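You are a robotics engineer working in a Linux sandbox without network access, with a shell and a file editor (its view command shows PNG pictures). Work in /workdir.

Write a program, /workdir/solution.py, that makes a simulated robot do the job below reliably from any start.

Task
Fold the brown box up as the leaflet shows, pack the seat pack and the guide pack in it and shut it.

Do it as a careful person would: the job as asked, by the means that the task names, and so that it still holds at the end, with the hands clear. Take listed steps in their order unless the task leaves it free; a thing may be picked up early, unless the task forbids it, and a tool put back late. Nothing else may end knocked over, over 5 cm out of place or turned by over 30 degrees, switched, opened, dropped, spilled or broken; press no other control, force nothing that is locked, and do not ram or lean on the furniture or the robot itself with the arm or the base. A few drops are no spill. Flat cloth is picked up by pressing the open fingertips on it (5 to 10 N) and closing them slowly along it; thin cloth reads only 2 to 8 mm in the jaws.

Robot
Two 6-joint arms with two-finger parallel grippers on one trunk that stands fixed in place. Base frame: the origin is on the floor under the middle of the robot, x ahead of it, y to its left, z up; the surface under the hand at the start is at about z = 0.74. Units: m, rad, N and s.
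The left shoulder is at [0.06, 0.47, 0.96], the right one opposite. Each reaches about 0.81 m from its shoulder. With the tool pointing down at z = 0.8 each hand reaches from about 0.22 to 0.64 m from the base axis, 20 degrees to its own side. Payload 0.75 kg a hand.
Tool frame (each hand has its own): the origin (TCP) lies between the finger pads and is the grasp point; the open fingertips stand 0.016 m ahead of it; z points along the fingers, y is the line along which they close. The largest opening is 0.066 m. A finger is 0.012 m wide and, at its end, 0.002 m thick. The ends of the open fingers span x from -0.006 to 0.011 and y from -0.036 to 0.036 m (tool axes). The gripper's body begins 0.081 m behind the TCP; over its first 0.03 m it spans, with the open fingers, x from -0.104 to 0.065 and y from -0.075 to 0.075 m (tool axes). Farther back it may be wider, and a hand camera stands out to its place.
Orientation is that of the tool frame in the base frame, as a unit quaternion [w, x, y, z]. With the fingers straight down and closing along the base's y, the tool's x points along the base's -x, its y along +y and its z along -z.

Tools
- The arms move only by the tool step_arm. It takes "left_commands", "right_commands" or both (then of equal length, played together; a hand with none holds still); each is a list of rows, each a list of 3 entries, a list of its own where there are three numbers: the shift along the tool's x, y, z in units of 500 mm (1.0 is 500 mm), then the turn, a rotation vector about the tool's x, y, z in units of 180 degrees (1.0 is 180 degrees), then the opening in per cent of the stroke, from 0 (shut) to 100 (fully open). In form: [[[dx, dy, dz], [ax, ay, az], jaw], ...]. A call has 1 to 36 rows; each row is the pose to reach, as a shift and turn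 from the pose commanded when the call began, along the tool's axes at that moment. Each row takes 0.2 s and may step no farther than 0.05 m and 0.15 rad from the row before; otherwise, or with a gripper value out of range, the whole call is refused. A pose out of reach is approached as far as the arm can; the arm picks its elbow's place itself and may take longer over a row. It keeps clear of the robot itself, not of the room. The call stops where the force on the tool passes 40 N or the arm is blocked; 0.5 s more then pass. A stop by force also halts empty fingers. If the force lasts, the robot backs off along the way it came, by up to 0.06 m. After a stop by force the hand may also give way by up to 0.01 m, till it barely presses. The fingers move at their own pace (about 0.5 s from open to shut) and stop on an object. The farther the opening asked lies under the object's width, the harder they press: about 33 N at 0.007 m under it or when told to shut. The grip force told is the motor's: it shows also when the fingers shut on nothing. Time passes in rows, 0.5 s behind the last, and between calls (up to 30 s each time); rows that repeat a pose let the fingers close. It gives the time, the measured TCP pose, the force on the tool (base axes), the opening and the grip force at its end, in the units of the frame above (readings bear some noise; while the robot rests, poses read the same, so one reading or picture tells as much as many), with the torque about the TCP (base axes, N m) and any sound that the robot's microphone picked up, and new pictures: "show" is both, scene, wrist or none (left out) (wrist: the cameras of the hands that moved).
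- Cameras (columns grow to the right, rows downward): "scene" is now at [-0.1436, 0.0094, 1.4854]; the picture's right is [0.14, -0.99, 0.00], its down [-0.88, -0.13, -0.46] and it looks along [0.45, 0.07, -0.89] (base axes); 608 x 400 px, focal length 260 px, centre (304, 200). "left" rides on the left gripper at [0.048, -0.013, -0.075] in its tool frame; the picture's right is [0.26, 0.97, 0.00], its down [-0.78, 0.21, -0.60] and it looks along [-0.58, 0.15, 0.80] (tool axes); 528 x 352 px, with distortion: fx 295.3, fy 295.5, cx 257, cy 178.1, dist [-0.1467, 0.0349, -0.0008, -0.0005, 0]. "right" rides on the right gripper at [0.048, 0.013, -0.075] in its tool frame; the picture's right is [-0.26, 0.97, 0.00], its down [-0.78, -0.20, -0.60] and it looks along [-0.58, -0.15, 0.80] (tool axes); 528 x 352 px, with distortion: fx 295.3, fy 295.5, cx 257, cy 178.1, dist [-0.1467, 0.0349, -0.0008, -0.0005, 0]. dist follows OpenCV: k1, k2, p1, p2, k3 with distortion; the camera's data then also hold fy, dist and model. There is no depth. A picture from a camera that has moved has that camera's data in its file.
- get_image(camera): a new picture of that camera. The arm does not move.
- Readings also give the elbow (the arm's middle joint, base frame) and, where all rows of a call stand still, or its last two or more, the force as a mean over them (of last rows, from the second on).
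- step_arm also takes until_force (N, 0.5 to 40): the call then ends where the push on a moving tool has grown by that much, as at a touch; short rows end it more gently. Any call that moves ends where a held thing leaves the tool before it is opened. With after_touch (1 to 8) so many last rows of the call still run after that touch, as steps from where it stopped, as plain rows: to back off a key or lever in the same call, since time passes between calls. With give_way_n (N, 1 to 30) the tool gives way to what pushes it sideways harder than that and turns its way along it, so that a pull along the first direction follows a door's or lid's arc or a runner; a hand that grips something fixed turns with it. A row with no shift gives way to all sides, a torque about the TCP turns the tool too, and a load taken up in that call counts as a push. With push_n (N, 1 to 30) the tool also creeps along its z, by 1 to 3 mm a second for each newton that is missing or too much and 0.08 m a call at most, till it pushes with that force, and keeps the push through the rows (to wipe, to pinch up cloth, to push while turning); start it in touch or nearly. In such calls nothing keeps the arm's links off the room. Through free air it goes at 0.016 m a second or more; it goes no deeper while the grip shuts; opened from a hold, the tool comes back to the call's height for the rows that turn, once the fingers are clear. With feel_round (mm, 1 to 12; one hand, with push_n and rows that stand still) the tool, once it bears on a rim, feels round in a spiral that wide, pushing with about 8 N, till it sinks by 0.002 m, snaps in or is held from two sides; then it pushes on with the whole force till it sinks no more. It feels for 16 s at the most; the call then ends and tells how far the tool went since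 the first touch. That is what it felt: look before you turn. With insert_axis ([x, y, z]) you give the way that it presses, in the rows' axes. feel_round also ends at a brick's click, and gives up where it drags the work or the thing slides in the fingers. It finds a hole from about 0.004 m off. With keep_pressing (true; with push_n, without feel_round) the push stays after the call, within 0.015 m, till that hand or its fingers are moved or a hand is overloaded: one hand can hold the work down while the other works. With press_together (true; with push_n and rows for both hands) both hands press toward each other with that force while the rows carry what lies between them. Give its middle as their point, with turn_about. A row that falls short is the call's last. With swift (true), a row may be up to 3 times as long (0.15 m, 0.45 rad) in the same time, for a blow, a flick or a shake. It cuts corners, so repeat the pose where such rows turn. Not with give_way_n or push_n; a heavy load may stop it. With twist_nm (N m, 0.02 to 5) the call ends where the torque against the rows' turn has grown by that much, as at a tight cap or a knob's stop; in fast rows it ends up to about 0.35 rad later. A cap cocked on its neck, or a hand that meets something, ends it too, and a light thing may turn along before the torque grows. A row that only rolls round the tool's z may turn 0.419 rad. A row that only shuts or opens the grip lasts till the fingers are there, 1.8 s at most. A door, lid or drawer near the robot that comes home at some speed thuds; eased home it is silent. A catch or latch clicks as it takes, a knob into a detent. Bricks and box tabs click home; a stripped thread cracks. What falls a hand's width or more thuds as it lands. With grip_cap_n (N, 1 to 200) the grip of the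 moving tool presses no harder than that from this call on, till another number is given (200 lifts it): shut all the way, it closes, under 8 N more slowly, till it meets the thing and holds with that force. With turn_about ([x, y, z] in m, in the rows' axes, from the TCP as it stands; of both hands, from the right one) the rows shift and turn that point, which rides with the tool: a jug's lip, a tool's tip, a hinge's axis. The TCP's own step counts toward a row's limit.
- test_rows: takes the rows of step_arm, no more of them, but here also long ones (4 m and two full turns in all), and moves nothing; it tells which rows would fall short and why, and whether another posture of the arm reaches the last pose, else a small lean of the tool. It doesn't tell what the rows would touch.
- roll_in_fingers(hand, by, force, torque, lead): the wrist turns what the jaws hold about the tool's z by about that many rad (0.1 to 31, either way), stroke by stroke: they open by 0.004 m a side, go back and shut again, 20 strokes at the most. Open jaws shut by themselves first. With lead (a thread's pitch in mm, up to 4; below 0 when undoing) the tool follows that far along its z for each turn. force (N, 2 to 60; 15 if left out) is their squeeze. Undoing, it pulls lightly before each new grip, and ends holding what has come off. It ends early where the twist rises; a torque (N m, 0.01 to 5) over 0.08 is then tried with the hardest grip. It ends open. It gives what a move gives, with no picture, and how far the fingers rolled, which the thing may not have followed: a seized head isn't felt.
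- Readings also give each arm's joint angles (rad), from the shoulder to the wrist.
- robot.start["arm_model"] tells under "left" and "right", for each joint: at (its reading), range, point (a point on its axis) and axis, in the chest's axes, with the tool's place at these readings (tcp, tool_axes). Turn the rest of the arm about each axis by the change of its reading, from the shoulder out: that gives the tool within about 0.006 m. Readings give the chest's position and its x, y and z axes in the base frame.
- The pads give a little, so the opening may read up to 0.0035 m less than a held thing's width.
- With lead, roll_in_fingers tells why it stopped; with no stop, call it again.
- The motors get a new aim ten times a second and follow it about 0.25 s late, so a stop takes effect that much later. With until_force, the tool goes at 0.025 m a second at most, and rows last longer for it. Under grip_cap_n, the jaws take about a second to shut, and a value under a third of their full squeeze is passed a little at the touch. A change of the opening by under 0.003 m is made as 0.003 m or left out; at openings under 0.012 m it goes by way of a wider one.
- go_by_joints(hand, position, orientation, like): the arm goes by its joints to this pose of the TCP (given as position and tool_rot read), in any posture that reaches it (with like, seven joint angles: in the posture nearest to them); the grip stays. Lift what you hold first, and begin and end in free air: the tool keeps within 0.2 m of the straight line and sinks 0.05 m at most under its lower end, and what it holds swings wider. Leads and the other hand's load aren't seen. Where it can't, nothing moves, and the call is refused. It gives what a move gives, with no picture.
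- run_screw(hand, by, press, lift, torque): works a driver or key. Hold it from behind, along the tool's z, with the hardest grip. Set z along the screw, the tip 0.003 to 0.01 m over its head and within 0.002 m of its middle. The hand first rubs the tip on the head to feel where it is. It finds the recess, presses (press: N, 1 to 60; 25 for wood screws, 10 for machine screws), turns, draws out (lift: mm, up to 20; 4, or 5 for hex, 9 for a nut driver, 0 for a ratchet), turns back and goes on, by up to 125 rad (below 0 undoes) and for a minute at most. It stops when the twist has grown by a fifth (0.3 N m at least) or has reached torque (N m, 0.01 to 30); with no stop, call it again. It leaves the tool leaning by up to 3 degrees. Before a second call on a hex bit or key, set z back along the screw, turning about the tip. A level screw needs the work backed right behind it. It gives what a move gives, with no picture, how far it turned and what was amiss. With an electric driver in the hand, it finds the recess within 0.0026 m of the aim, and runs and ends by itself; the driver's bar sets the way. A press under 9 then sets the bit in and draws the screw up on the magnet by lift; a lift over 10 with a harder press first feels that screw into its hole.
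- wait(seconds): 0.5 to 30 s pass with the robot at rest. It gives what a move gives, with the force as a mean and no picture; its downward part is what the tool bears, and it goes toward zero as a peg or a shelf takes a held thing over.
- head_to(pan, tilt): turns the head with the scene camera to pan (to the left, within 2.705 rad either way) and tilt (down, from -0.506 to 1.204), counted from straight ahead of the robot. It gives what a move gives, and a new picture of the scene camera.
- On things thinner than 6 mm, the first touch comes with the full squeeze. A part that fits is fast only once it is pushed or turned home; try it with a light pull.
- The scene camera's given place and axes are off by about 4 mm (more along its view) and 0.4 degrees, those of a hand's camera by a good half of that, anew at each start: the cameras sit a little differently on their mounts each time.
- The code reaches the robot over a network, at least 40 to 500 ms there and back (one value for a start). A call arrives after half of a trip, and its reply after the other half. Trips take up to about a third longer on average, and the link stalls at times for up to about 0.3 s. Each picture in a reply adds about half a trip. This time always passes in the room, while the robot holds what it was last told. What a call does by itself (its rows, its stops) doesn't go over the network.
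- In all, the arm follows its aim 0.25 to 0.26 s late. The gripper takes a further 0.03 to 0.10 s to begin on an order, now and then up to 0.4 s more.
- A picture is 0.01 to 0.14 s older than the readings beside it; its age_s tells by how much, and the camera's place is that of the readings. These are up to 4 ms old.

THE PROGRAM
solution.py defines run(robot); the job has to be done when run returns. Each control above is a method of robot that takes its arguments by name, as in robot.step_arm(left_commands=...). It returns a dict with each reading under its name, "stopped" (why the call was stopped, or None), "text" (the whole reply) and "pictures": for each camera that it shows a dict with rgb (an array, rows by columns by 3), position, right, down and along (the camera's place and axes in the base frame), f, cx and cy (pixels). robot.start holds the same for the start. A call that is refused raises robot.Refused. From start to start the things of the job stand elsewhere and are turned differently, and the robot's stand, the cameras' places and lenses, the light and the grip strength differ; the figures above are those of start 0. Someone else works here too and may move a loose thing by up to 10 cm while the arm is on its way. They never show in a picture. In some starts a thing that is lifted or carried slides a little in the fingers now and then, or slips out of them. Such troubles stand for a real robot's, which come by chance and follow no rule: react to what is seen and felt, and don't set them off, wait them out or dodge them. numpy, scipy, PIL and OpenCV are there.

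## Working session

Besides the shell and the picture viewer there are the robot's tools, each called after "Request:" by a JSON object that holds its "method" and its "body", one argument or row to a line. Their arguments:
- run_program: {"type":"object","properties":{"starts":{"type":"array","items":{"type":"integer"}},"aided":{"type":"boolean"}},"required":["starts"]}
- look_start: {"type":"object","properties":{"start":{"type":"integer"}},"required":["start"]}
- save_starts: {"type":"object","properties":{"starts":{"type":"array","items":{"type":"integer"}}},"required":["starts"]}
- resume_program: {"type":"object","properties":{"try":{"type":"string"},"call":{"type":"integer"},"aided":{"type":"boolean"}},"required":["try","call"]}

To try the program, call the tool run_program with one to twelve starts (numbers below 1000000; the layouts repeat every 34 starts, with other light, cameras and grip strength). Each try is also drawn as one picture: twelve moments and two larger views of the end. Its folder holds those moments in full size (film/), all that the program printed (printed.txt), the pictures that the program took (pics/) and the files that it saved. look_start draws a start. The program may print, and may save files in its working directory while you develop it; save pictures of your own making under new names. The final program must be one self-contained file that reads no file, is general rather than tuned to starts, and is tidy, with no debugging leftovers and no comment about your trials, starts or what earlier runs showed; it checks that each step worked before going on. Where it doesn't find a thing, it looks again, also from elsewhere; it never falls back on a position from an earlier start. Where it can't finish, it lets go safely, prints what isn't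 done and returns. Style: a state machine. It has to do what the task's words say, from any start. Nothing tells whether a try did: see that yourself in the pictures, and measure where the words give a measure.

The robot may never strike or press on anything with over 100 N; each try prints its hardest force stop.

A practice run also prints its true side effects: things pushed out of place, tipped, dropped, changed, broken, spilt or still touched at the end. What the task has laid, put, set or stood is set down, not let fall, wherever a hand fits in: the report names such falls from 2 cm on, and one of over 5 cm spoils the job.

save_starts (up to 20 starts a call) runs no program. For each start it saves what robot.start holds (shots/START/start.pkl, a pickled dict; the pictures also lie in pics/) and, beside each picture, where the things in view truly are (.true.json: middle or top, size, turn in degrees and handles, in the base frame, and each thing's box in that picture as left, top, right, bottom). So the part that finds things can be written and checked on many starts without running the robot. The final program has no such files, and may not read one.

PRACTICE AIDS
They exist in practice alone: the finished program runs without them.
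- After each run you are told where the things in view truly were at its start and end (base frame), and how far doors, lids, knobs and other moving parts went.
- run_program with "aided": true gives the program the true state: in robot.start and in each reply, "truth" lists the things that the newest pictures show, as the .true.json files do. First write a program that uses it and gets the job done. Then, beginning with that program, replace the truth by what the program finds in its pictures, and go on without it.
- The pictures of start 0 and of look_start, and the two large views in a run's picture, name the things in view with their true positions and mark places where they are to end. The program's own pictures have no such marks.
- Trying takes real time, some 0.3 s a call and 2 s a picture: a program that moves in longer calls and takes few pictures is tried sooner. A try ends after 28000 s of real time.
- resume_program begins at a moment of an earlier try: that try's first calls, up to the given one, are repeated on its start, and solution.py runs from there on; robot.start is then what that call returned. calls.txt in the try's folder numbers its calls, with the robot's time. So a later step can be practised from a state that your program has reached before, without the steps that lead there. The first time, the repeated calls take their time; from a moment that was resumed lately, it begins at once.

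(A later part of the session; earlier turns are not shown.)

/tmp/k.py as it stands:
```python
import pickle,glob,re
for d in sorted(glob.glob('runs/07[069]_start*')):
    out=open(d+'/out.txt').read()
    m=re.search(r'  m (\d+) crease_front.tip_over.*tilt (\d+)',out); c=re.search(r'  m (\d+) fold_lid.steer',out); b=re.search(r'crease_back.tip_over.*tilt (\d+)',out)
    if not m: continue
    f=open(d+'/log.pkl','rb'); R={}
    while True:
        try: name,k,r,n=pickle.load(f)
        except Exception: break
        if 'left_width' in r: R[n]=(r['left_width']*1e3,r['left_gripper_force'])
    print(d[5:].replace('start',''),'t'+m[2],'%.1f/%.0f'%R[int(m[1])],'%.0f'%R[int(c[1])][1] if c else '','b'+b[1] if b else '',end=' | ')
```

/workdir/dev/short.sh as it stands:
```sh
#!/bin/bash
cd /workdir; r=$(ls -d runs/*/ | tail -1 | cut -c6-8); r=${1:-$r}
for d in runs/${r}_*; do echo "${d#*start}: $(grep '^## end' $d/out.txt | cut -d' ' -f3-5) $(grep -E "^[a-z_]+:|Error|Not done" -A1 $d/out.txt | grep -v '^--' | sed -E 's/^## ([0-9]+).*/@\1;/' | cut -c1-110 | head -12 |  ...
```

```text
truly, at the start (base frame, m): brown box middle [0.364, -0.237, 0.741], turned 53.0 degrees; seat pack middle [0.31, 0.22, 0.752], turned -136.0 degrees; brown box inside top [0.362, -0.236, 0.743], turned 53.0 degrees; guide pack middle [0.418, 0.239, 0.75], turned 19.0 degrees; brown box right side middle [0.426, -0.154, 0.741], turned to 0.0 degrees (shut 90.0, open 0.0); brown box back wall middle [0.289, -0.181, 0.741], turned to -0.0 degrees (shut 90.0, open 0.0); brown box right back ear middle [0.351, -0.099, 0.741], turned to 0.0 degrees (shut 90.0, open 0.0); brown box front wall middle [0.438, -0.293, 0.741], turned to -0.0 degrees (shut 90.0, open 0.0); brown box right front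 ear middle [0.502, -0.212, 0.741], turned to -0.0 degrees (shut 90.0, open 0.0); brown box wall top middle [0.458, -0.308, 0.741], turned to -0.0 degrees (shut 90.0, open 0.0); brown box left side middle [0.302, -0.319, 0.741], turned to 0.0 degrees (shut 90.0, open 0.0); brown box left back ear middle [0.228, -0.264, 0.741], turned to 0.0 degrees (shut 90.0, open 0.0); brown box lid middle [0.219, -0.128, 0.741], turned to -0.0 degrees (shut 90.0, open 0.0); brown box inner wall middle [0.478, -0.322, 0.741], turned to 0.0 degrees (shut 90.0, open 0.0); brown box right lid wing middle [0.272, -0.052, 0.741], turned to 0.0 degrees (shut 90.0, open 0.0); brown box left front ear middle [0.378, -0.376, 0.741], turned to -0.0 degrees (shut 90.0, open 0.0)
truly, at the end (base frame, m): brown box inside top [0.376, 0.027, 0.743], turned -179.0 degrees; brown box wall top middle [0.375, 0.097, 0.785], turned to 90.6 degrees (shut 90.0, open 0.0); brown box front wall middle [0.375, 0.101, 0.763], turned to 89.3 degrees (shut 90.0, open 0.0); brown box back wall middle [0.378, -0.043, 0.763], turned to 89.5 degrees (shut 90.0, open 0.0); brown box inner wall middle [0.375, 0.094, 0.763], turned to 88.5 degrees (shut 90.0, open 0.0); brown box lid middle [0.377, 0.024, 0.782], turned to 92.9 degrees (shut 90.0, open 0.0); brown box right lid wing middle [0.299, 0.024, 0.765], turned to 87.5 degrees (shut 90.0, open 0.0); brown box right side middle [0.295, 0.027, 0.763], turned to 89.5 degrees (shut 90.0, open 0.0); brown box left side middle [0.458, 0.03, 0.763], turned to 89.5 degrees (shut 90.0, open 0.0); leaflet middle [0.673, -0.086, 0.873], turned -98.0 degrees
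truly, parts that move: brown box right side turns from 90 (shut) to 0 (open) degrees: 0 at the start, 0 to 142.1 on the way, 89.5 at the end; brown box back wall turns from 90 (shut) to 0 (open) degrees: -0 at the start, -1.2 to 90.6 on the way, 89.5 at the end; brown box right back ear turns from 90 (shut) to 0 (open) degrees: 0 at the start, -19 to 146.1 on the way, 89.5 at the end; brown box front wall turns from 90 (shut) to 0 (open) degrees: -0 at the start, -3.7 to 92 on the way, 89.3 at the end; brown box right front ear turns from 90 (shut) to 0 (open) degrees: -0 at the start, -19 to 146 on the way, 89.5 at the end; brown box wall top turns from 90 (shut) to 0 (open) degrees: -0 at the start, -0.1 to 94.8 on the way, 90.6 at the end; brown box left side turns from 90 (shut) to 0 (open) degrees: 0 at the start, 0 to 140.6 on the way, 89.5 at the end; brown box left back ear turns from 90 (shut) to 0 (open) degrees: 0 at the start, -13.1 to 147.2 on the way, 87 at the end

start 128: the program ran to its end; ended at 1150 s after 399 calls; force stops 5, the hardest at 40 N; side effects: none; picture: runs/083_start128/film.png
truly, at the start (base frame, m): brown box middle [0.509, -0.175, 0.741], turned -174.0 degrees; seat pack middle [0.444, 0.223, 0.752], turned 55.0 degrees; brown box inside top [0.509, -0.177, 0.743], turned -174.0 degrees; guide pack middle [0.537, 0.156, 0.75], turned 154.0 degrees; brown box right side middle [0.407, -0.187, 0.741], turned to 0.0 degrees (shut 90.0, open 0.0); brown box right back ear middle [0.417, -0.279, 0.741], turned to 0.0 degrees (shut 90.0, open 0.0); brown box right front ear middle [0.396, -0.092, 0.741], turned to -0.0 degrees (shut 90.0, open 0.0); brown box back wall middle [0.519, -0.268, 0.741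], turned to -0.0 degrees (shut 90.0, open 0.0); brown box front wall middle [0.499, -0.082, 0.741], turned to -0.0 degrees (shut 90.0, open 0.0); brown box wall top middle [0.496, -0.058, 0.741], turned to -0.0 degrees (shut 90.0, open 0.0); brown box right lid wing middle [0.437, -0.368, 0.741], turned to 0.0 degrees (shut 90.0, open 0.0); brown box inner wall middle [0.493, -0.033, 0.741], turned to 0.0 degrees (shut 90.0, open 0.0); brown box lid middle [0.529, -0.355, 0.741], turned to 0.0 degrees (shut 90.0, open 0.0); brown box left side middle [0.612, -0.164, 0.741], turned to 0.0 degrees (shut 90.0, open 0.0); brown box left back ear middle [0.622, -0.256, 0.741], turned to 0.0 degrees (shut 90.0, open 0.0); brown box left front ear middle [0.601, -0.069, 0.741], turned to -0.0 degrees (shut 90.0, open 0.0)
truly, at the end (base frame, m): brown box wall top middle [0.368, 0.097, 0.784], turned to 91.2 degrees (shut 90.0, open 0.0); brown box front wall middle [0.368, 0.1, 0.763], turned to 89.3 degrees (shut 90.0, open 0.0); brown box back wall middle [0.365, -0.044, 0.763], turned to 87.1 degrees (shut 90.0, open 0.0); brown box inner wall middle [0.368, 0.093, 0.763], turned to 87.8 degrees (shut 90.0, open 0.0); brown box lid flap middle [0.368, 0.089, 0.767], turned to 86.5 degrees (shut 90.0, open 0.0); brown box lid middle [0.366, 0.021, 0.784], turned to 92.9 degrees (shut 90.0, open 0.0); brown box right lid wing middle [0.289, 0.026, 0.768], turned to 87.4 degrees (shut 90.0, open 0.0); brown box right side middle [0.285, 0.03, 0.763], turned to 89.6 degrees (shut 90.0, open 0.0); brown box left side middle [0.448, 0.027, 0.763], turned to 89.5 degrees (shut 90.0, open 0.0)
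truly, parts that move: brown box right side turns from 90 (shut) to 0 (open) degrees: 0 at the start, 0 to 141.5 on the way, 89.6 at the end; brown box right back ear turns from 90 (shut) to 0 (open) degrees: 0 at the start, -14.8 to 147.2 on the way, 89.3 at the end; brown box right front ear turns from 90 (shut) to 0 (open) degrees: -0 at the start, -14.9 to 145.5 on the way, 89.5 at the end; brown box back wall turns from 90 (shut) to 0 (open) degrees: -0 at the start, -1.3 to 90.7 on the way, 87.1 at the end; brown box front wall turns from 90 (shut) to 0 (open) degrees: -0 at the start, -2.3 to 90.6 on the way, 89.3 at the end; brown box wall top turns from 90 (shut) to 0 (open) degrees: -0 at the start, -0.1 to 95.1 on the way, 91.2 at the end; brown box right lid wing turns from 90 (shut) to 0 (open) degrees: 0 at the start, -0.2 to 144.6 on the way, 87.4 at the end; brown box inner wall turns from 90 (shut) to 0 (open) degrees: 0 at the start, 0 to 121.8 on the way, 87.8 at the end

start 129: the program ran to its end; ended at 1238 s after 484 calls; force stops 4, the hardest at 40 N; side effects: none; picture: runs/083_start129/film.png
truly, at the start (base frame, m): brown box middle [0.478, -0.174, 0.741], turned 40.0 degrees; seat pack middle [0.342, 0.134, 0.752], turned -116.0 degrees; brown box inside top [0.477, -0.173, 0.743], turned 40.0 degrees; guide pack middle [0.477, 0.11, 0.75], turned -26.0 degrees; brown box left side middle [0.399, -0.24, 0.741], turned to 0.0 degrees (shut 90.0, open 0.0); brown box left back ear middle [0.34, -0.168, 0.741], turned to 0.0 degrees (shut 90.0, open 0.0); brown box lid flap middle [0.31, 0.03, 0.741], turned to 0.0 degrees (shut 90.0, open 0.0); brown box back wall middle [0.419, -0.102, 0.741], turned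 to -0.0 degrees (shut 90.0, open 0.0); brown box right lid wing middle [0.433, 0.027, 0.741], turned to 0.0 degrees (shut 90.0, open 0.0); brown box left lid wing middle [0.289, -0.091, 0.741], turned to 0.0 degrees (shut 90.0, open 0.0); brown box left front ear middle [0.46, -0.313, 0.741], turned to -0.0 degrees (shut 90.0, open 0.0); brown box lid middle [0.363, -0.034, 0.741], turned to 0.0 degrees (shut 90.0, open 0.0); brown box front wall middle [0.538, -0.246, 0.741], turned to -0.0 degrees (shut 90.0, open 0.0); brown box wall top middle [0.554, -0.265, 0.741], turned to -0.0 degrees (shut 90.0, open 0.0); brown box inner wall middle [0.569, -0.284, 0.741], turned to 0.0 degrees (shut 90.0, open 0.0); brown box right side middle [0.558, -0.108, 0.741], turned to 0.0 degrees (shut 90.0, open 0.0)
truly, at the end (base frame, m): brown box inside top [0.374, 0.027, 0.743], turned -179.0 degrees; brown box wall top middle [0.373, 0.097, 0.785], turned to 89.1 degrees (shut 90.0, open 0.0); brown box front wall middle [0.373, 0.101, 0.763], turned to 89.3 degrees (shut 90.0, open 0.0); brown box back wall middle [0.375, -0.043, 0.763], turned to 89.0 degrees (shut 90.0, open 0.0); brown box inner wall middle [0.373, 0.094, 0.763], turned to 90.0 degrees (shut 90.0, open 0.0); brown box lid middle [0.374, 0.023, 0.782], turned to 92.8 degrees (shut 90.0, open 0.0); brown box right lid wing middle [0.296, 0.024, 0.766], turned to 87.5 degrees (shut 90.0, open 0.0); brown box right side middle [0.292, 0.028, 0.763], turned to 89.6 degrees (shut 90.0, open 0.0); brown box left side middle [0.456, 0.03, 0.763], turned to 89.6 degrees (shut 90.0, open 0.0); leaflet middle [0.757, -0.232, 0.873], turned -83.0 degrees
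truly, parts that move: brown box left side turns from 90 (shut) to 0 (open) degrees: 0 at the start, 0 to 141.7 on the way, 89.6 at the end; brown box left back ear turns from 90 (shut) to 0 (open) degrees: 0 at the start, -16.4 to 146.3 on the way, 89.5 at the end; brown box lid flap turns from 90 (shut) to 0 (open) degrees: 0 at the start, -13.3 to 134.4 on the way, 87.2 at the end; brown box back wall turns from 90 (shut) to 0 (open) degrees: -0 at the start, -1 to 90.7 on the way, 89 at the end; brown box right lid wing turns from 90 (shut) to 0 (open) degrees: 0 at the start, -0.1 to 145 on the way, 87.5 at the end; brown box left lid wing turns from 90 (shut) to 0 (open) degrees: 0 at the start, -0.3 to 144.6 on the way, 87.5 at the end; brown box left front ear turns from 90 (shut) to 0 (open) degrees: -0 at the start, -16.5 to 145.4 on the way, 89.5 at the end; brown box lid turns from 90 (shut) to 0 (open) degrees: 0 at the start, -1 to 92.8 on the way, 92.8 at the end

start 130: the program ran to its end; ended at 1014 s after 412 calls; force stops 3, the hardest at 40 N; side effects: none; picture: runs/083_start130/film.png
truly, at the start (base frame, m): brown box middle [0.375, -0.112, 0.741], turned 175.0 degrees; seat pack middle [0.341, 0.096, 0.752], turned -162.0 degrees; brown box inside top [0.375, -0.114, 0.743], turned 175.0 degrees; guide pack middle [0.444, 0.185, 0.75], turned 24.0 degrees; brown box back wall middle [0.368, -0.205, 0.741], turned to -0.0 degrees (shut 90.0, open 0.0); brown box lid middle [0.361, -0.293, 0.741], turned to 0.0 degrees (shut 90.0, open 0.0); brown box left back ear middle [0.47, -0.213, 0.741], turned to 0.0 degrees (shut 90.0, open 0.0); brown box right back ear middle [0.265, -0.197, 0.741], turned to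 0.0 degrees (shut 90.0, open 0.0); brown box left lid wing middle [0.453, -0.303, 0.741], turned to 0.0 degrees (shut 90.0, open 0.0); brown box right lid wing middle [0.268, -0.288, 0.741], turned to 0.0 degrees (shut 90.0, open 0.0); brown box left side middle [0.478, -0.121, 0.741], turned to 0.0 degrees (shut 90.0, open 0.0); brown box right side middle [0.272, -0.104, 0.741], turned to 0.0 degrees (shut 90.0, open 0.0); brown box right front ear middle [0.28, -0.009, 0.741], turned to -0.0 degrees (shut 90.0, open 0.0); brown box inner wall middle [0.386, 0.03, 0.741], turned to 0.0 degrees (shut 90.0, open 0.0); brown box lid flap middle [0.354, -0.376, 0.741], turned to 0.0 degrees (shut 90.0, open 0.0); brown box wall top middle [0.384, 0.005, 0.741], turned to -0.0 degrees (shut 90.0, open 0.0)
truly, at the end (base frame, m): brown box inside top [0.378, 0.027, 0.743], turned -180.0 degrees; brown box wall top middle [0.378, 0.098, 0.785], turned to 90.4 degrees (shut 90.0, open 0.0); brown box front wall middle [0.378, 0.101, 0.763], turned to 89.3 degrees (shut 90.0, open 0.0); brown box inner wall middle [0.378, 0.094, 0.763], turned to 88.7 degrees (shut 90.0, open 0.0); brown box back wall middle [0.379, -0.043, 0.763], turned to 89.7 degrees (shut 90.0, open 0.0); brown box lid middle [0.378, 0.024, 0.781], turned to 93.2 degrees (shut 90.0, open 0.0); brown box right side middle [0.296, 0.029, 0.763], turned to 89.5 degrees (shut 90.0, open 0.0); brown box left side middle [0.46, 0.029, 0.763], turned to 89.5 degrees (shut 90.0, open 0.0); leaflet middle [0.682, -0.12, 0.873], turned -97.0 degrees
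truly, parts that move: brown box back wall turns from 90 (shut) to 0 (open) degrees: -0 at the start, -1 to 90.6 on the way, 89.7 at the end; brown box lid turns from 90 (shut) to 0 (open) degrees: 0 at the start, -2.9 to 93.4 on the way, 93.2 at the end; brown box left back ear turns from 90 (shut) to 0 (open) degrees: 0 at the start, -14.7 to 146.2 on the way, 89.5 at the end; brown box right back ear turns from 90 (shut) to 0 (open) degrees: 0 at the start, -7 to 145.8 on the way, 89.5 at the end; brown box left lid wing turns from 90 (shut) to 0 (open) degrees: 0 at the start, 0 to 144.9 on the way, 87.5 at the end; brown box right lid wing turns from 90 (shut) to 0 (open) degrees: 0 at the start, 0 to 144.5 on the way, 87.5 at the end; brown box left side turns from 90 (shut) to 0 (open) degrees: 0 at the start, 0 to 141.4 on the way, 89.5 at the end; brown box right side turns from 90 (shut) to 0 (open) degrees: 0 at the start, 0 to 142.5 on the way, 89.5 at the end

start 131: the program ran to its end; ended at 1107 s after 432 calls; force stops 1, the hardest at 40 N; side effects: none; picture: runs/083_start131/film.png
truly, at the start (base frame, m): brown box middle [0.492, -0.076, 0.741], turned -177.0 degrees; seat pack middle [0.411, 0.245, 0.752], turned 54.0 degrees; brown box inside top [0.492, -0.078, 0.743], turned -177.0 degrees; guide pack middle [0.505, 0.172, 0.75], turned 98.0 degrees; brown box right side middle [0.389, -0.082, 0.741], turned to 0.0 degrees (shut 90.0, open 0.0); brown box right back ear middle [0.394, -0.174, 0.741], turned to 0.0 degrees (shut 90.0, open 0.0); brown box right front ear middle [0.384, 0.014, 0.741], turned to -0.0 degrees (shut 90.0, open 0.0); brown box back wall middle [0.497, -0.169, 0.741], turned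 to -0.0 degrees (shut 90.0, open 0.0); brown box right lid wing middle [0.409, -0.265, 0.741], turned to 0.0 degrees (shut 90.0, open 0.0); brown box inner wall middle [0.484, 0.067, 0.741], turned to 0.0 degrees (shut 90.0, open 0.0); brown box wall top middle [0.485, 0.042, 0.741], turned to -0.0 degrees (shut 90.0, open 0.0); brown box front wall middle [0.487, 0.017, 0.741], turned to -0.0 degrees (shut 90.0, open 0.0); brown box lid middle [0.502, -0.257, 0.741], turned to 0.0 degrees (shut 90.0, open 0.0); brown box left side middle [0.595, -0.07, 0.741], turned to 0.0 degrees (shut 90.0, open 0.0); brown box left back ear middle [0.6, -0.163, 0.741], turned to 0.0 degrees (shut 90.0, open 0.0); brown box left front ear middle [0.589, 0.025, 0.741], turned to -0.0 degrees (shut 90.0, open 0.0)
truly, at the end (base frame, m): brown box inside top [0.374, 0.03, 0.743], turned -179.0 degrees; brown box wall top middle [0.373, 0.1, 0.785], turned to 90.3 degrees (shut 90.0, open 0.0); brown box front wall middle [0.373, 0.103, 0.763], turned to 89.3 degrees (shut 90.0, open 0.0); brown box back wall middle [0.375, -0.04, 0.763], turned to 90.5 degrees (shut 90.0, open 0.0); brown box inner wall middle [0.373, 0.096, 0.763], turned to 88.7 degrees (shut 90.0, open 0.0); brown box lid middle [0.374, 0.027, 0.781], turned to 92.3 degrees (shut 90.0, open 0.0); brown box right lid wing middle [0.296, 0.027, 0.765], turned to 87.5 degrees (shut 90.0, open 0.0); brown box right side middle [0.292, 0.03, 0.763], turned to 89.5 degrees (shut 90.0, open 0.0); brown box left side middle [0.456, 0.033, 0.763], turned to 89.5 degrees (shut 90.0, open 0.0)
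truly, parts that move: brown box right side turns from 90 (shut) to 0 (open) degrees: 0 at the start, 0 to 145.1 on the way, 89.5 at the end; brown box right back ear turns from 90 (shut) to 0 (open) degrees: 0 at the start, -25.4 to 145.9 on the way, 90 at the end; brown box right front ear turns from 90 (shut) to 0 (open) degrees: -0 at the start, -25.4 to 146.3 on the way, 89.5 at the end; brown box back wall turns from 90 (shut) to 0 (open) degrees: -0 at the start, -1 to 90.6 on the way, 90.5 at the end; brown box right lid wing turns from 90 (shut) to 0 (open) degrees: 0 at the start, -0.5 to 144.8 on the way, 87.5 at the end; brown box inner wall turns from 90 (shut) to 0 (open) degrees: 0 at the start, 0 to 123.9 on the way, 88.7 at the end; brown box wall top turns from 90 (shut) to 0 (open) degrees: -0 at the start, -0.1 to 94.6 on the way, 90.3 at the end; brown box front wall turns from 90 (shut) to 0 (open) degrees: -0 at the start, -3.1 to 91.1 on the way, 89.3 at the end

start 132: the program ran to its end; ended at 1072 s after 433 calls; force stops 2, the hardest at 40 N; side effects: none; picture: runs/083_start132/film.png
truly, at the start (base frame, m): brown box middle [0.351, -0.226, 0.741], turned -179.0 degrees; seat pack middle [0.313, 0.166, 0.752], turned -140.0 degrees; brown box inside top [0.351, -0.228, 0.743], turned -179.0 degrees; guide pack middle [0.402, 0.108, 0.75], turned 178.0 degrees; brown box inner wall middle [0.348, -0.084, 0.741], turned to 0.0 degrees (shut 90.0, open 0.0); brown box wall top middle [0.348, -0.108, 0.741], turned to -0.0 degrees (shut 90.0, open 0.0); brown box front wall middle [0.349, -0.133, 0.741], turned to -0.0 degrees (shut 90.0, open 0.0); brown box left front ear middle [0.451, -0.129, 0.741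], turned to -0.0 degrees (shut 90.0, open 0.0); brown box right front ear middle [0.246, -0.133, 0.741], turned to -0.0 degrees (shut 90.0, open 0.0); brown box left side middle [0.454, -0.224, 0.741], turned to 0.0 degrees (shut 90.0, open 0.0); brown box back wall middle [0.353, -0.32, 0.741], turned to -0.0 degrees (shut 90.0, open 0.0); brown box right side middle [0.247, -0.229, 0.741], turned to 0.0 degrees (shut 90.0, open 0.0); brown box left back ear middle [0.455, -0.317, 0.741], turned to 0.0 degrees (shut 90.0, open 0.0); brown box right back ear middle [0.25, -0.321, 0.741], turned to 0.0 degrees (shut 90.0, open 0.0); leaflet middle [0.636, -0.17, 0.873], turned -103.0 degrees; brown box lid middle [0.354, -0.408, 0.741], turned to 0.0 degrees (shut 90.0, open 0.0)
truly, at the end (base frame, m): brown box inside top [0.37, 0.027, 0.743], turned -180.0 degrees; brown box wall top middle [0.369, 0.097, 0.784], turned to 91.2 degrees (shut 90.0, open 0.0); brown box front wall middle [0.369, 0.1, 0.763], turned to 89.3 degrees (shut 90.0, open 0.0); brown box back wall middle [0.37, -0.043, 0.763], turned to 89.7 degrees (shut 90.0, open 0.0); brown box inner wall middle [0.369, 0.093, 0.763], turned to 87.9 degrees (shut 90.0, open 0.0); brown box lid middle [0.37, 0.023, 0.781], turned to 93.0 degrees (shut 90.0, open 0.0); brown box right lid wing middle [0.292, 0.024, 0.765], turned to 87.5 degrees (shut 90.0, open 0.0); brown box right side middle [0.288, 0.028, 0.763], turned to 89.4 degrees (shut 90.0, open 0.0); brown box left side middle [0.451, 0.029, 0.763], turned to 89.5 degrees (shut 90.0, open 0.0); leaflet middle [0.651, 0.008, 0.873], turned -110.0 degrees
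truly, parts that move: brown box inner wall turns from 90 (shut) to 0 (open) degrees: 0 at the start, 0 to 123.9 on the way, 87.9 at the end; brown box wall top turns from 90 (shut) to 0 (open) degrees: -0 at the start, -0.1 to 95 on the way, 91.2 at the end; brown box front wall turns from 90 (shut) to 0 (open) degrees: -0 at the start, -4.5 to 91.3 on the way, 89.3 at the end; brown box left front ear turns from 90 (shut) to 0 (open) degrees: -0 at the start, -22.7 to 144.1 on the way, 89.5 at the end; brown box right front ear turns from 90 (shut) to 0 (open) degrees: -0 at the start, -13.9 to 146.2 on the way, 89.5 at the end; brown box left side turns from 90 (shut) to 0 (open) degrees: 0 at the start, 0 to 144 on the way, 89.5 at the end; brown box back wall turns from 90 (shut) to 0 (open) degrees: -0 at the start, -1 to 90.6 on the way, 89.7 at the end; brown box right side turns from 90 (shut) to 0 (open) degrees: 0 at the start, 0 to 141 on the way, 89.4 at the end

start 133: the program ran to its end; ended at 1044 s after 392 calls; force stops 2, the hardest at 40 N; side effects: none; picture: runs/083_start133/film.png
truly, at the start (base frame, m): brown box middle [0.401, -0.123, 0.741], turned 176.0 degrees; seat pack middle [0.311, 0.24, 0.752], turned -22.0 degrees; brown box inside top [0.401, -0.125, 0.743], turned 176.0 degrees; guide pack middle [0.486, 0.213, 0.75], turned 150.0 degrees; brown box right side middle [0.299, -0.116, 0.741], turned to 0.0 degrees (shut 90.0, open 0.0); brown box right front ear middle [0.305, -0.021, 0.741], turned to -0.0 degrees (shut 90.0, open 0.0); brown box front wall middle [0.408, -0.03, 0.741], turned to -0.0 degrees (shut 90.0, open 0.0); brown box wall top middle [0.409, -0.005, 0.741], turned to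 -0.0 degrees (shut 90.0, open 0.0); brown box inner wall middle [0.411, 0.019, 0.741], turned to 0.0 degrees (shut 90.0, open 0.0); brown box right back ear middle [0.293, -0.209, 0.741], turned to 0.0 degrees (shut 90.0, open 0.0); brown box back wall middle [0.395, -0.216, 0.741], turned to -0.0 degrees (shut 90.0, open 0.0); brown box left side middle [0.504, -0.13, 0.741], turned to 0.0 degrees (shut 90.0, open 0.0); brown box left front ear middle [0.51, -0.034, 0.741], turned to -0.0 degrees (shut 90.0, open 0.0); brown box left back ear middle [0.498, -0.222, 0.741], turned to 0.0 degrees (shut 90.0, open 0.0); brown box right lid wing middle [0.296, -0.3, 0.741], turned to 0.0 degrees (shut 90.0, open 0.0); brown box lid middle [0.39, -0.304, 0.741], turned to 0.0 degrees (shut 90.0, open 0.0)
truly, at the end (base frame, m): brown box inside top [0.375, 0.028, 0.743], turned -179.0 degrees; brown box wall top middle [0.374, 0.099, 0.784], turned to 91.0 degrees (shut 90.0, open 0.0); brown box front wall middle [0.374, 0.102, 0.763], turned to 89.3 degrees (shut 90.0, open 0.0); brown box back wall middle [0.376, -0.041, 0.763], turned to 90.5 degrees (shut 90.0, open 0.0); brown box inner wall middle [0.374, 0.095, 0.763], turned to 88.1 degrees (shut 90.0, open 0.0); brown box lid middle [0.375, 0.025, 0.781], turned to 92.3 degrees (shut 90.0, open 0.0); brown box right lid wing middle [0.297, 0.026, 0.765], turned to 87.5 degrees (shut 90.0, open 0.0); brown box right side middle [0.293, 0.029, 0.763], turned to 89.4 degrees (shut 90.0, open 0.0); leaflet middle [0.683, -0.168, 0.873], turned -104.0 degrees; brown box left side middle [0.457, 0.031, 0.763], turned to 89.5 degrees (shut 90.0, open 0.0)
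truly, parts that move: brown box right side turns from 90 (shut) to 0 (open) degrees: 0 at the start, 0 to 140.9 on the way, 89.4 at the end; brown box right front ear turns from 90 (shut) to 0 (open) degrees: -0 at the start, -13.7 to 145.6 on the way, 89.5 at the end; brown box front wall turns from 90 (shut) to 0 (open) degrees: -0 at the start, -3.4 to 90.9 on the way, 89.3 at the end; brown box wall top turns from 90 (shut) to 0 (open) degrees: -0 at the start, -0.1 to 94.9 on the way, 91 at the end; brown box inner wall turns from 90 (shut) to 0 (open) degrees: 0 at the start, 0 to 123.2 on the way, 88.1 at the end; brown box right back ear turns from 90 (shut) to 0 (open) degrees: 0 at the start, -13.7 to 147.2 on the way, 90 at the end; brown box back wall turns from 90 (shut) to 0 (open) degrees: -0 at the start, -1.2 to 90.6 on the way, 90.5 at the end; brown box left side turns from 90 (shut) to 0 (open) degrees: 0 at the start, 0 to 144.5 on the way, 89.5 at the end

start 134: the program ran to its end; ended at 1052 s after 401 calls; force stops 2, the hardest at 40 N; side effects: none; picture: runs/083_start134/film.png
truly, at the start (base frame, m): brown box middle [0.475, -0.171, 0.741], turned 165.0 degrees; seat pack middle [0.342, 0.245, 0.752], turned -62.0 degrees; brown box inside top [0.474, -0.173, 0.743], turned 165.0 degrees; guide pack middle [0.431, 0.158, 0.75], turned 98.0 degrees; brown box right back ear middle [0.351, -0.233, 0.741], turned to 0.0 degrees (shut 90.0, open 0.0); brown box right side middle [0.375, -0.144, 0.741], turned to 0.0 degrees (shut 90.0, open 0.0); brown box back wall middle [0.45, -0.261, 0.741], turned to -0.0 degrees (shut 90.0, open 0.0); brown box right lid wing middle [0.336, -0.324, 0.741], turned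 to 0.0 degrees (shut 90.0, open 0.0); brown box lid middle [0.427, -0.346, 0.741], turned to 0.0 degrees (shut 90.0, open 0.0); brown box right front ear middle [0.401, -0.052, 0.741], turned to -0.0 degrees (shut 90.0, open 0.0); brown box front wall middle [0.499, -0.081, 0.741], turned to -0.0 degrees (shut 90.0, open 0.0); brown box left back ear middle [0.549, -0.288, 0.741], turned to 0.0 degrees (shut 90.0, open 0.0); brown box lid flap middle [0.405, -0.427, 0.741], turned to 0.0 degrees (shut 90.0, open 0.0); brown box left side middle [0.574, -0.199, 0.741], turned to 0.0 degrees (shut 90.0, open 0.0); brown box wall top middle [0.506, -0.057, 0.741], turned to -0.0 degrees (shut 90.0, open 0.0); brown box left lid wing middle [0.516, -0.373, 0.741], turned to 0.0 degrees (shut 90.0, open 0.0)
truly, at the end (base frame, m): brown box inside top [0.371, 0.028, 0.743], turned -179.0 degrees; brown box wall top middle [0.369, 0.098, 0.784], turned to 90.7 degrees (shut 90.0, open 0.0); brown box front wall middle [0.369, 0.102, 0.763], turned to 89.3 degrees (shut 90.0, open 0.0); brown box back wall middle [0.373, -0.042, 0.763], turned to 88.7 degrees (shut 90.0, open 0.0); brown box inner wall middle [0.369, 0.095, 0.763], turned to 88.3 degrees (shut 90.0, open 0.0); brown box lid middle [0.371, 0.024, 0.781], turned to 94.1 degrees (shut 90.0, open 0.0); brown box right lid wing middle [0.293, 0.024, 0.765], turned to 87.5 degrees (shut 90.0, open 0.0); brown box right side middle [0.289, 0.028, 0.763], turned to 89.5 degrees (shut 90.0, open 0.0); brown box left side middle [0.453, 0.032, 0.763], turned to 89.5 degrees (shut 90.0, open 0.0)
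truly, parts that move: brown box right back ear turns from 90 (shut) to 0 (open) degrees: 0 at the start, -20.6 to 146 on the way, 89.4 at the end; brown box right side turns from 90 (shut) to 0 (open) degrees: 0 at the start, 0 to 143.3 on the way, 89.5 at the end; brown box back wall turns from 90 (shut) to 0 (open) degrees: -0 at the start, -1 to 90.6 on the way, 88.7 at the end; brown box right lid wing turns from 90 (shut) to 0 (open) degrees: 0 at the start, 0 to 144.6 on the way, 87.5 at the end; brown box lid turns from 90 (shut) to 0 (open) degrees: 0 at the start, -3.5 to 94.6 on the way, 94.1 at the end; brown box right front ear turns from 90 (shut) to 0 (open) degrees: -0 at the start, -20.7 to 146.1 on the way, 89.5 at the end; brown box front wall turns from 90 (shut) to 0 (open) degrees: -0 at the start, -4.9 to 90.6 on the way, 89.3 at the end; brown box left back ear turns from 90 (shut) to 0 (open) degrees: 0 at the start, -21 to 146.8 on the way, 89.4 at the end

start 135: the program ran to its end; ended at 1120 s after 423 calls; force stops 3, the hardest at 40 N; side effects: none; picture: runs/083_start135/film.png
truly, at the start (base frame, m): brown box middle [0.445, -0.096, 0.741], turned -157.0 degrees; seat pack middle [0.414, 0.231, 0.752], turned -55.0 degrees; brown box inside top [0.446, -0.097, 0.743], turned -157.0 degrees; guide pack middle [0.514, 0.193, 0.75], turned 177.0 degrees; brown box right side middle [0.35, -0.136, 0.741], turned to 0.0 degrees (shut 90.0, open 0.0); brown box right front ear middle [0.313, -0.048, 0.741], turned to -0.0 degrees (shut 90.0, open 0.0); brown box right back ear middle [0.386, -0.221, 0.741], turned to 0.0 degrees (shut 90.0, open 0.0); brown box front wall middle [0.409, -0.01, 0.741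], turned to -0.0 degrees (shut 90.0, open 0.0); brown box wall top middle [0.4, 0.013, 0.741], turned to -0.0 degrees (shut 90.0, open 0.0); brown box back wall middle [0.481, -0.182, 0.741], turned to -0.0 degrees (shut 90.0, open 0.0); brown box inner wall middle [0.39, 0.036, 0.741], turned to 0.0 degrees (shut 90.0, open 0.0); brown box right lid wing middle [0.43, -0.301, 0.741], turned to 0.0 degrees (shut 90.0, open 0.0); brown box left side middle [0.54, -0.056, 0.741], turned to 0.0 degrees (shut 90.0, open 0.0); brown box lid middle [0.515, -0.263, 0.741], turned to 0.0 degrees (shut 90.0, open 0.0); brown box left front ear middle [0.503, 0.032, 0.741], turned to -0.0 degrees (shut 90.0, open 0.0); brown box left back ear middle [0.576, -0.141, 0.741], turned to 0.0 degrees (shut 90.0, open 0.0)
truly, at the end (base frame, m): brown box inside top [0.37, 0.024, 0.743], turned 180.0 degrees; brown box wall top middle [0.37, 0.094, 0.784], turned to 91.2 degrees (shut 90.0, open 0.0); brown box front wall middle [0.37, 0.098, 0.763], turned to 89.3 degrees (shut 90.0, open 0.0); brown box back wall middle [0.369, -0.046, 0.763], turned to 90.0 degrees (shut 90.0, open 0.0); brown box inner wall middle [0.37, 0.09, 0.763], turned to 87.8 degrees (shut 90.0, open 0.0); brown box lid middle [0.369, 0.021, 0.781], turned to 92.8 degrees (shut 90.0, open 0.0); brown box right lid wing middle [0.292, 0.023, 0.765], turned to 87.5 degrees (shut 90.0, open 0.0); brown box right side middle [0.288, 0.026, 0.763], turned to 89.5 degrees (shut 90.0, open 0.0); brown box left side middle [0.451, 0.025, 0.763], turned to 89.5 degrees (shut 90.0, open 0.0); leaflet middle [0.73, -0.133, 0.873], turned -80.0 degrees
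truly, parts that move: brown box right side turns from 90 (shut) to 0 (open) degrees: 0 at the start, 0 to 143.5 on the way, 89.5 at the end; brown box right front ear turns from 90 (shut) to 0 (open) degrees: -0 at the start, -21.2 to 146.2 on the way, 89.5 at the end; brown box right back ear turns from 90 (shut) to 0 (open) degrees: 0 at the start, -21.2 to 145.9 on the way, 89.6 at the end; brown box front wall turns from 90 (shut) to 0 (open) degrees: -0 at the start, -3.3 to 90.7 on the way, 89.3 at the end; brown box wall top turns from 90 (shut) to 0 (open) degrees: -0 at the start, -0.1 to 95 on the way, 91.2 at the end; brown box back wall turns from 90 (shut) to 0 (open) degrees: -0 at the start, -1.1 to 90.6 on the way, 90 at the end; brown box inner wall turns from 90 (shut) to 0 (open) degrees: 0 at the start, 0 to 121.8 on the way, 87.8 at the end; brown box right lid wing turns from 90 (shut) to 0 (open) degrees: 0 at the start, -0.3 to 144.8 on the way, 87.5 at the end
```

```bash
cd /workdir; dev/short.sh; sed -i 's/07\[069\]/083/' /tmp/k.py; python3 /tmp/k.py; echo; grep -n -A14 "^## .* crease_back" runs/083_start116/out.txt | cut -c1-200 | head -70
```

```text
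116: 366 t 831 fold_ears: the brown box is not where it was @193; crease_back: the brown box is not where it was @305; crease_back: the brown box is not where it was @316; crease_back: the brown box is not where it was @328; crease_back: the brown box is not where it was @340; crease_back: the brown box is not where it was @352; 
123: 418 t 1122 crease_back: the back wall lies flat @294; 
126: 402 t 1146 
127: 503 t 1222 roll_front: the fingers do not get down the front wall @304; pack: the guide pack is not where it was @444; 
128: 399 t 1148 
129: 484 t 1237 roll_front: the fingers do not get down the front wall @306; 
130: 412 t 1013 
131: 432 t 1106 pack: the seat pack is not where it was @334; pack: stopped in row 9 (left hand): the held thing left the tool; the commanded pose is now the measured one @356; 
132: 433 t 1072 
133: 392 t 1044 
134: 401 t 1052 
135: 423 t 1118 clear_table: the left hand reads a width of 0.0 mm @55; 
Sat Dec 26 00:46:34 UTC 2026
083_116 t54 1.9/32   | 083_123 t51 2.1/21 21 b37 | 083_126 t53 2.0/24 30 b69 | 083_127 t54 1.8/33 33 b69 | 083_128 t53 1.9/33 33 b68 | 083_129 t53 2.0/33 33 b69 | 083_130 t54 1.8/33 33 b70 | 083_131 t53 2.0/28 33 b69 | 083_132 t54 1.9/30 30 b69 | 083_133 t53 2.0/32 32 b69 | 083_134 t54 1.8/33 33 b69 | 083_135 t53 1.8/33 33 b70 | 
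236:## 302 crease_back t 733 real 1031  
237-  m 303 grip.approach r[-92.4 -38.2 65.0] e[-3 -2 -3] F[0 1 2] w30.0  
238- v 305 grip.approach brown sr FAIL 0.50 moved[0 0 0] err[1.3 2.7 0.6] top 88/95 inner 92/85 side+ 87/90 side- 83/90 fe+ 86/90 fe- 86/90 |  
239-crease_back: the brown box is not where it was
240-## 305 recover t 737 real 1036  
241-  m 306 let_go.release r[-94.3 -14.5 110.5] e[1 0 -2] F[-2 -0 5] w32.9  
242-  m 307 let_go.lift r[-95.4 -12.0 180.1] e[-1 2 2] F[1 1 2] w32.9  
243-  m 308 survey.watch r[-36.9 -319.3 198.6] e[-3 0 0] F[1 0 -1] w65.9  
244- v 311 recover.survey brown slr ok 0.85 moved[-2 0 0] err[-0.3 3.2 0.8] top 88/95 inner 92/85 side- 83/90 fe+ 86/90 fe- 86/90 |  
245-## 311 look t 745 real 1047  
246:## 313 crease_back t 749 real 1050  
247-  m 314 grip.approach r[-93.7 -40.6 62.9] e[-4 -4 -5] F[1 1 1] w30.0  
248- v 316 grip.approach brown sr FAIL 0.37 moved[0 0 0] err[-0.4 3.2 0.8] top 88/95 inner 92/85 side- 83/90 fe+ 86/90 fe- 86/90 |  
249-crease_back: the brown box is not where it was
250-## 316 recover t 752 real 1056  
251-  m 317 let_go.release r[-96.0 -15.1 111.6] e[-1 -1 -1] F[-1 1 7] w32.9  
252-  m 318 let_go.lift r[-96.8 -13.5 178.1] e[-1 2 -0] F[-0 -1 4] w32.9  
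253-  m 319 survey.watch l[-22.4 320.2 197.6] e[0 -0 -1] F[-0 0 4] w65.9  
254-  m 320 survey.watch r[-33.9 -318.4 196.9] e[-1 1 -2] F[-0 -0 1] w65.9  
255- v 323 recover.survey brown slr ok 0.89 moved[0 -1 -0] err[-0.3 2.3 0.8] top 88/95 inner 92/85 side- 83/90 fe+ 86/90 fe- 86/90 |  
256-## 323 look t 764 real 1070  
257:## 325 crease_back t 767 real 1072  
258-  m 326 grip.approach r[-91.9 -38.8 67.1] e[-2 -2 -1] F[0 1 5] w29.7  
259- v 328 grip.approach brown sr FAIL 0.54 moved[0 0 0] err[-0.4 2.3 0.7] top 88/95 inner 92/85 side- 83/90 fe+ 86/90 fe- 86/90 |  
260-crease_back: the brown box is not where it was
261-## 328 recover t 771 real 1077  
262-  m 329 let_go.release r[-95.7 -15.6 108.9] e[-0 -1 -4] F[-2 -2 7] w32.7  
263-  m 330 let_go.lift r[-96.3 -14.1 175.1] e[-1 1 -3] F[-1 -1 7] w32.7  
264-  m 331 survey.watch l[-21.4 320.0 199.7] e[1 -0 1] F[3 -3 -5] w65.9  
265-  m 332 survey.watch r[-34.5 -321.0 197.5] e[-1 -2 -1] F[0 1 1] w65.9  
266- v 335 recover.survey brown slr ok 0.88 moved[0 0 -0] err[-0.3 2.5 0.7] top 88/95 inner 92/85 side- 83/90 fe+ 86/90 fe- 86/90 |  
267-## 335 look t 782 real 1092  
268:## 337 crease_back t 786 real 1095  
269-  m 338 grip.approach r[-91.0 -41.1 65.4] e[-1 -5 -3] F[0 2 2] w29.7  
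270- v 340 grip.approach brown sr FAIL 0.44 moved[0 0 0] err[-0.3 2.4 0.7] top 88/95 inner 92/85 side- 83/90 fe+ 86/90 fe- 86/90 |  
271-crease_back: the brown box is not where it was
272-## 340 recover t 789 real 1101  
273-  m 341 let_go.release r[-95.3 -14.0 109.9] e[-0 1 -3] F[-1 0 4] w32.7  
274-  m 342 let_go.lift r[-96.5 -13.1 177.1] e[-1 1 -1] F[-1 -2 7] w32.7  
275-  m 343 survey.watch l[-23.4 320.6 199.7] e[-0 0 1] F[2 -2 -1] w65.9  
276-  m 344 survey.watch r[-32.9 -320.7 197.7] e[-0 -1 -1] F[-0 1 0] w65.6  
277- v 347 recover.survey brown slr ok 0.86 moved[-0 0 -0] err[-0.3 2.9 0.7] top 88/95 inner 92/85 side- 83/90 fe+ 86/90 fe- 86/90 |  
278-## 347 look t 800 real 1115  
279:## 349 crease_back t 804 real 1118  
280-  m 350 grip.approach r[-94.3 -39.7 64.0] e[-5 -3 -4] F[1 -1 0] w29.7  
281- v 352 grip.approach brown sr FAIL 0.47 moved[0 0 0] err[-0.4 2.9 0.6] top 88/95 inner 92/85 side- 83/90 fe+ 86/90 fe- 86/90 |  
282-crease_back: the brown box is not where it was
283-## 352 recover t 808 real 1124  
284-  m 353 let_go.release r[-95.2 -15.6 110.3] e[-0 -1 -2] F[-1 0 8] w32.7  
285-  m 354 let_go.lift r[-96.0 -14.5 177.9] e[-1 1 -0] F[-1 -2 5] w32.7  
286-  m 355 survey.watch l[-23.0 320.5 198.7] e[0 0 0] F[1 -1 1] w65.9  
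287-  m 356 survey.watch r[-33.5 -317.8 198.5] e[-1 2 0] F[2 -0 -5] w65.6  
288- v 359 recover.survey brown slr ok 0.91 moved[0 -1 -0] err[-0.3 2.2 0.7] top 88/95 inner 92/85 side- 83/90 fe+ 86/90 fe- 86/90 |  
289-## 359 look t 819 real 1139  
290:## 361 crease_back t 822 real 1142  
291-  m 362 grip.approach r[-89.3 -40.0 64.6] e[0 -4 -3] F[0 3 2] w29.7  
292- v 364 grip.approach brown sr FAIL 0.35 moved[0 0 0] err[-0.3 2.1 0.6] top 88/95 inner 92/85 side- 83/90 fe+ 86/90 fe- 86/90 |  
293-crease_back: the brown box is not where it was
294-  m 365 let_go.release r[-95.7 -15.4 110.8] e[-1 -1 -2] F[-2 -1 7] w32.7  
295-  m 366 let_go.lift r[-95.7 -12.5 179.7] e[0 3 1] F[1 2 1] w32.7  
296-Not done: raising the back wall, folding the lid's wings and flap, packing the packs, shutting the lid.
297-## end 366 t 831 real 1152   [0.7 -0.4 0.5 -2.6 -1.0 0.1] [-0.6 -0.7 0.5 3.1 -1.5 -4.7]
```

```bash
cd /workdir; cat dev/ov.py; python3 dev/ov.py 083_start116 305 316
```

```text
"""ov.py RUN CALL...: redo the fits that ended at these calls and draw them"""
import sys,os
exec(open('/workdir/dev/rl.py').read())
from PIL import Image
def overlay(view,thing):
    s=view.score; base=np.dstack([view.light]*3)*.7; base[...,0]+=np.maximum(s,0)*70; base[...,1]+=np.maximum(-s,0)*50; base[...,2]+=(s==0)*70
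    im=np.clip(base,0,255).astype(np.uint8).copy(); o,P,px,n=view.outline(thing)
    if len(P)>3:
        miss,clear,known=view.edges(px,n,3)
        for p,m,c,k in zip(px,miss,clear,known): cv2.circle(im,tuple(np.round(p*16).astype(int).tolist()),16,(255,255,0) if c>.3 and abs(m)<2 else (255,0,255) if k else (0,0,0),-1,cv2.LINE_AA,4)
    return im
def sheet(ims,cols=3,out='/tmp/a.png',scale=1):
    H=max(i.shape[0] for i in ims); W=max(i.shape[1] for i in ims); ims=[np.pad(i,((0,H-i.shape[0]),(0,W-i.shape[1]),(0,0))) for i in ims]; ims+=[ims[0]*0]*(-len(ims)%cols)
    im=np.vstack([np.hstack(ims[i:i+cols]) for i in range(0,len(ims),cols)]); Image.fromarray(cv2.resize(im,None,fx=scale,fy=scale,interpolation=cv2.INTER_AREA)).save(out)
def balance(r,c):
    if os.environ.get('NOWB'): return np.ones(3)
    B=vars(r).setdefault('B',{})
    if c not in B:
        p=dict([l[2]['pictures'][c] for l in r.log.values() if l[0]=='get_image' and c in l[2]['pictures']][0]); p['rgb']=cv2.imdecode(p['rgb'],1); B[c]=View(c,p).balance
    return B[c]
def setup(r,n):
    _,name,cams,guesses,snap,tb=[f for f in r.fits if f[0]==n][-1]
    snap=upgrade(snap); arms={h:Arm(r.start,h) for h in HANDS}; last=[r.log[k][2] for k in sorted(r.log) if k<=n and 'left_position' in r.log[k][2]][-1]
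    for h,a in arms.items(): vars(a).update(snap['arms'][h]); a.read(last)
    things=[Thing('brown box',blank_panels(),(1,0)),pack('seat pack',78,42,24,(-1,-2)),pack('guide pack',60,46,20,eval(os.environ.get('TINT','(2,3)')))]
    S=Sight(arms,things); S.x,S.P=snap['x'].copy(),snap['P'].copy(); S.known={t for t in things if t.name in snap['known']}
    for t,st in zip(things,snap['things']): t.state=dict(st)
    views=[]
    for i,c in enumerate(cams):
        p=dict(r.log[n-len(cams)+1+i][2]['pictures'][c]); p['rgb']=cv2.imdecode(p['rgb'],1); views.append(View(c,p,arms.get(c),balance(r,c)))
    return S,[t for t in things if t.name==name][0],views,guesses,tb
if __name__=='__main__':
    ims=[]
    for a in sys.argv[1:]:
        if not a.isdigit(): r=Run(a); continue
        S,t,views,guesses,tb=setup(r,int(a)); ok=S.fit(t,views,guesses,0); print(a,S.last['support'],S.last['count'],{k:round(v,3) for k,v in t.state.items() if abs(v)>.01})
        ims+=[overlay(v,t) for v in views]
    sheet(ims,2 if len(ims) in(2,4) else 3,scale=1 if len(ims)<5 else .8)
305 0.5 0 {'x': np.float64(0.371), 'y': np.float64(-0.039), 'z': np.float64(0.742), 'yaw': np.float64(0.548), 'front': np.float64(89.669), 'top': np.float64(88.002), 'inner': np.float64(92.0), 'back': np.float64(0.076), 'flap': np.float64(-0.021), 'side+': np.float64(86.695), 'front ear+': np.float64(86.025), 'back ear+': np.float64(86.3), 'wing+': np.float64(0.024), 'side-': np.float64(83.524), 'front ear-': np.float64(85.566), 'back ear-': np.float64(86.092), 'wing-': np.float64(0.014)}
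316 0.36507936507936506 0 {'x': np.float64(0.37), 'y': np.float64(-0.038), 'z': np.float64(0.742), 'yaw': np.float64(0.592), 'front': np.float64(90.09), 'top': np.float64(88.002), 'inner': np.float64(92.0), 'back': np.float64(0.077), 'flap': np.float64(-0.021), 'side+': np.float64(86.979), 'front ear+': np.float64(86.072), 'back ear+': np.float64(86.672), 'wing+': np.float64(0.026), 'side-': np.float64(83.104), 'front ear-': np.float64(85.563), 'back ear-': np.float64(86.097), 'wing-': np.float64(0.014)}
```

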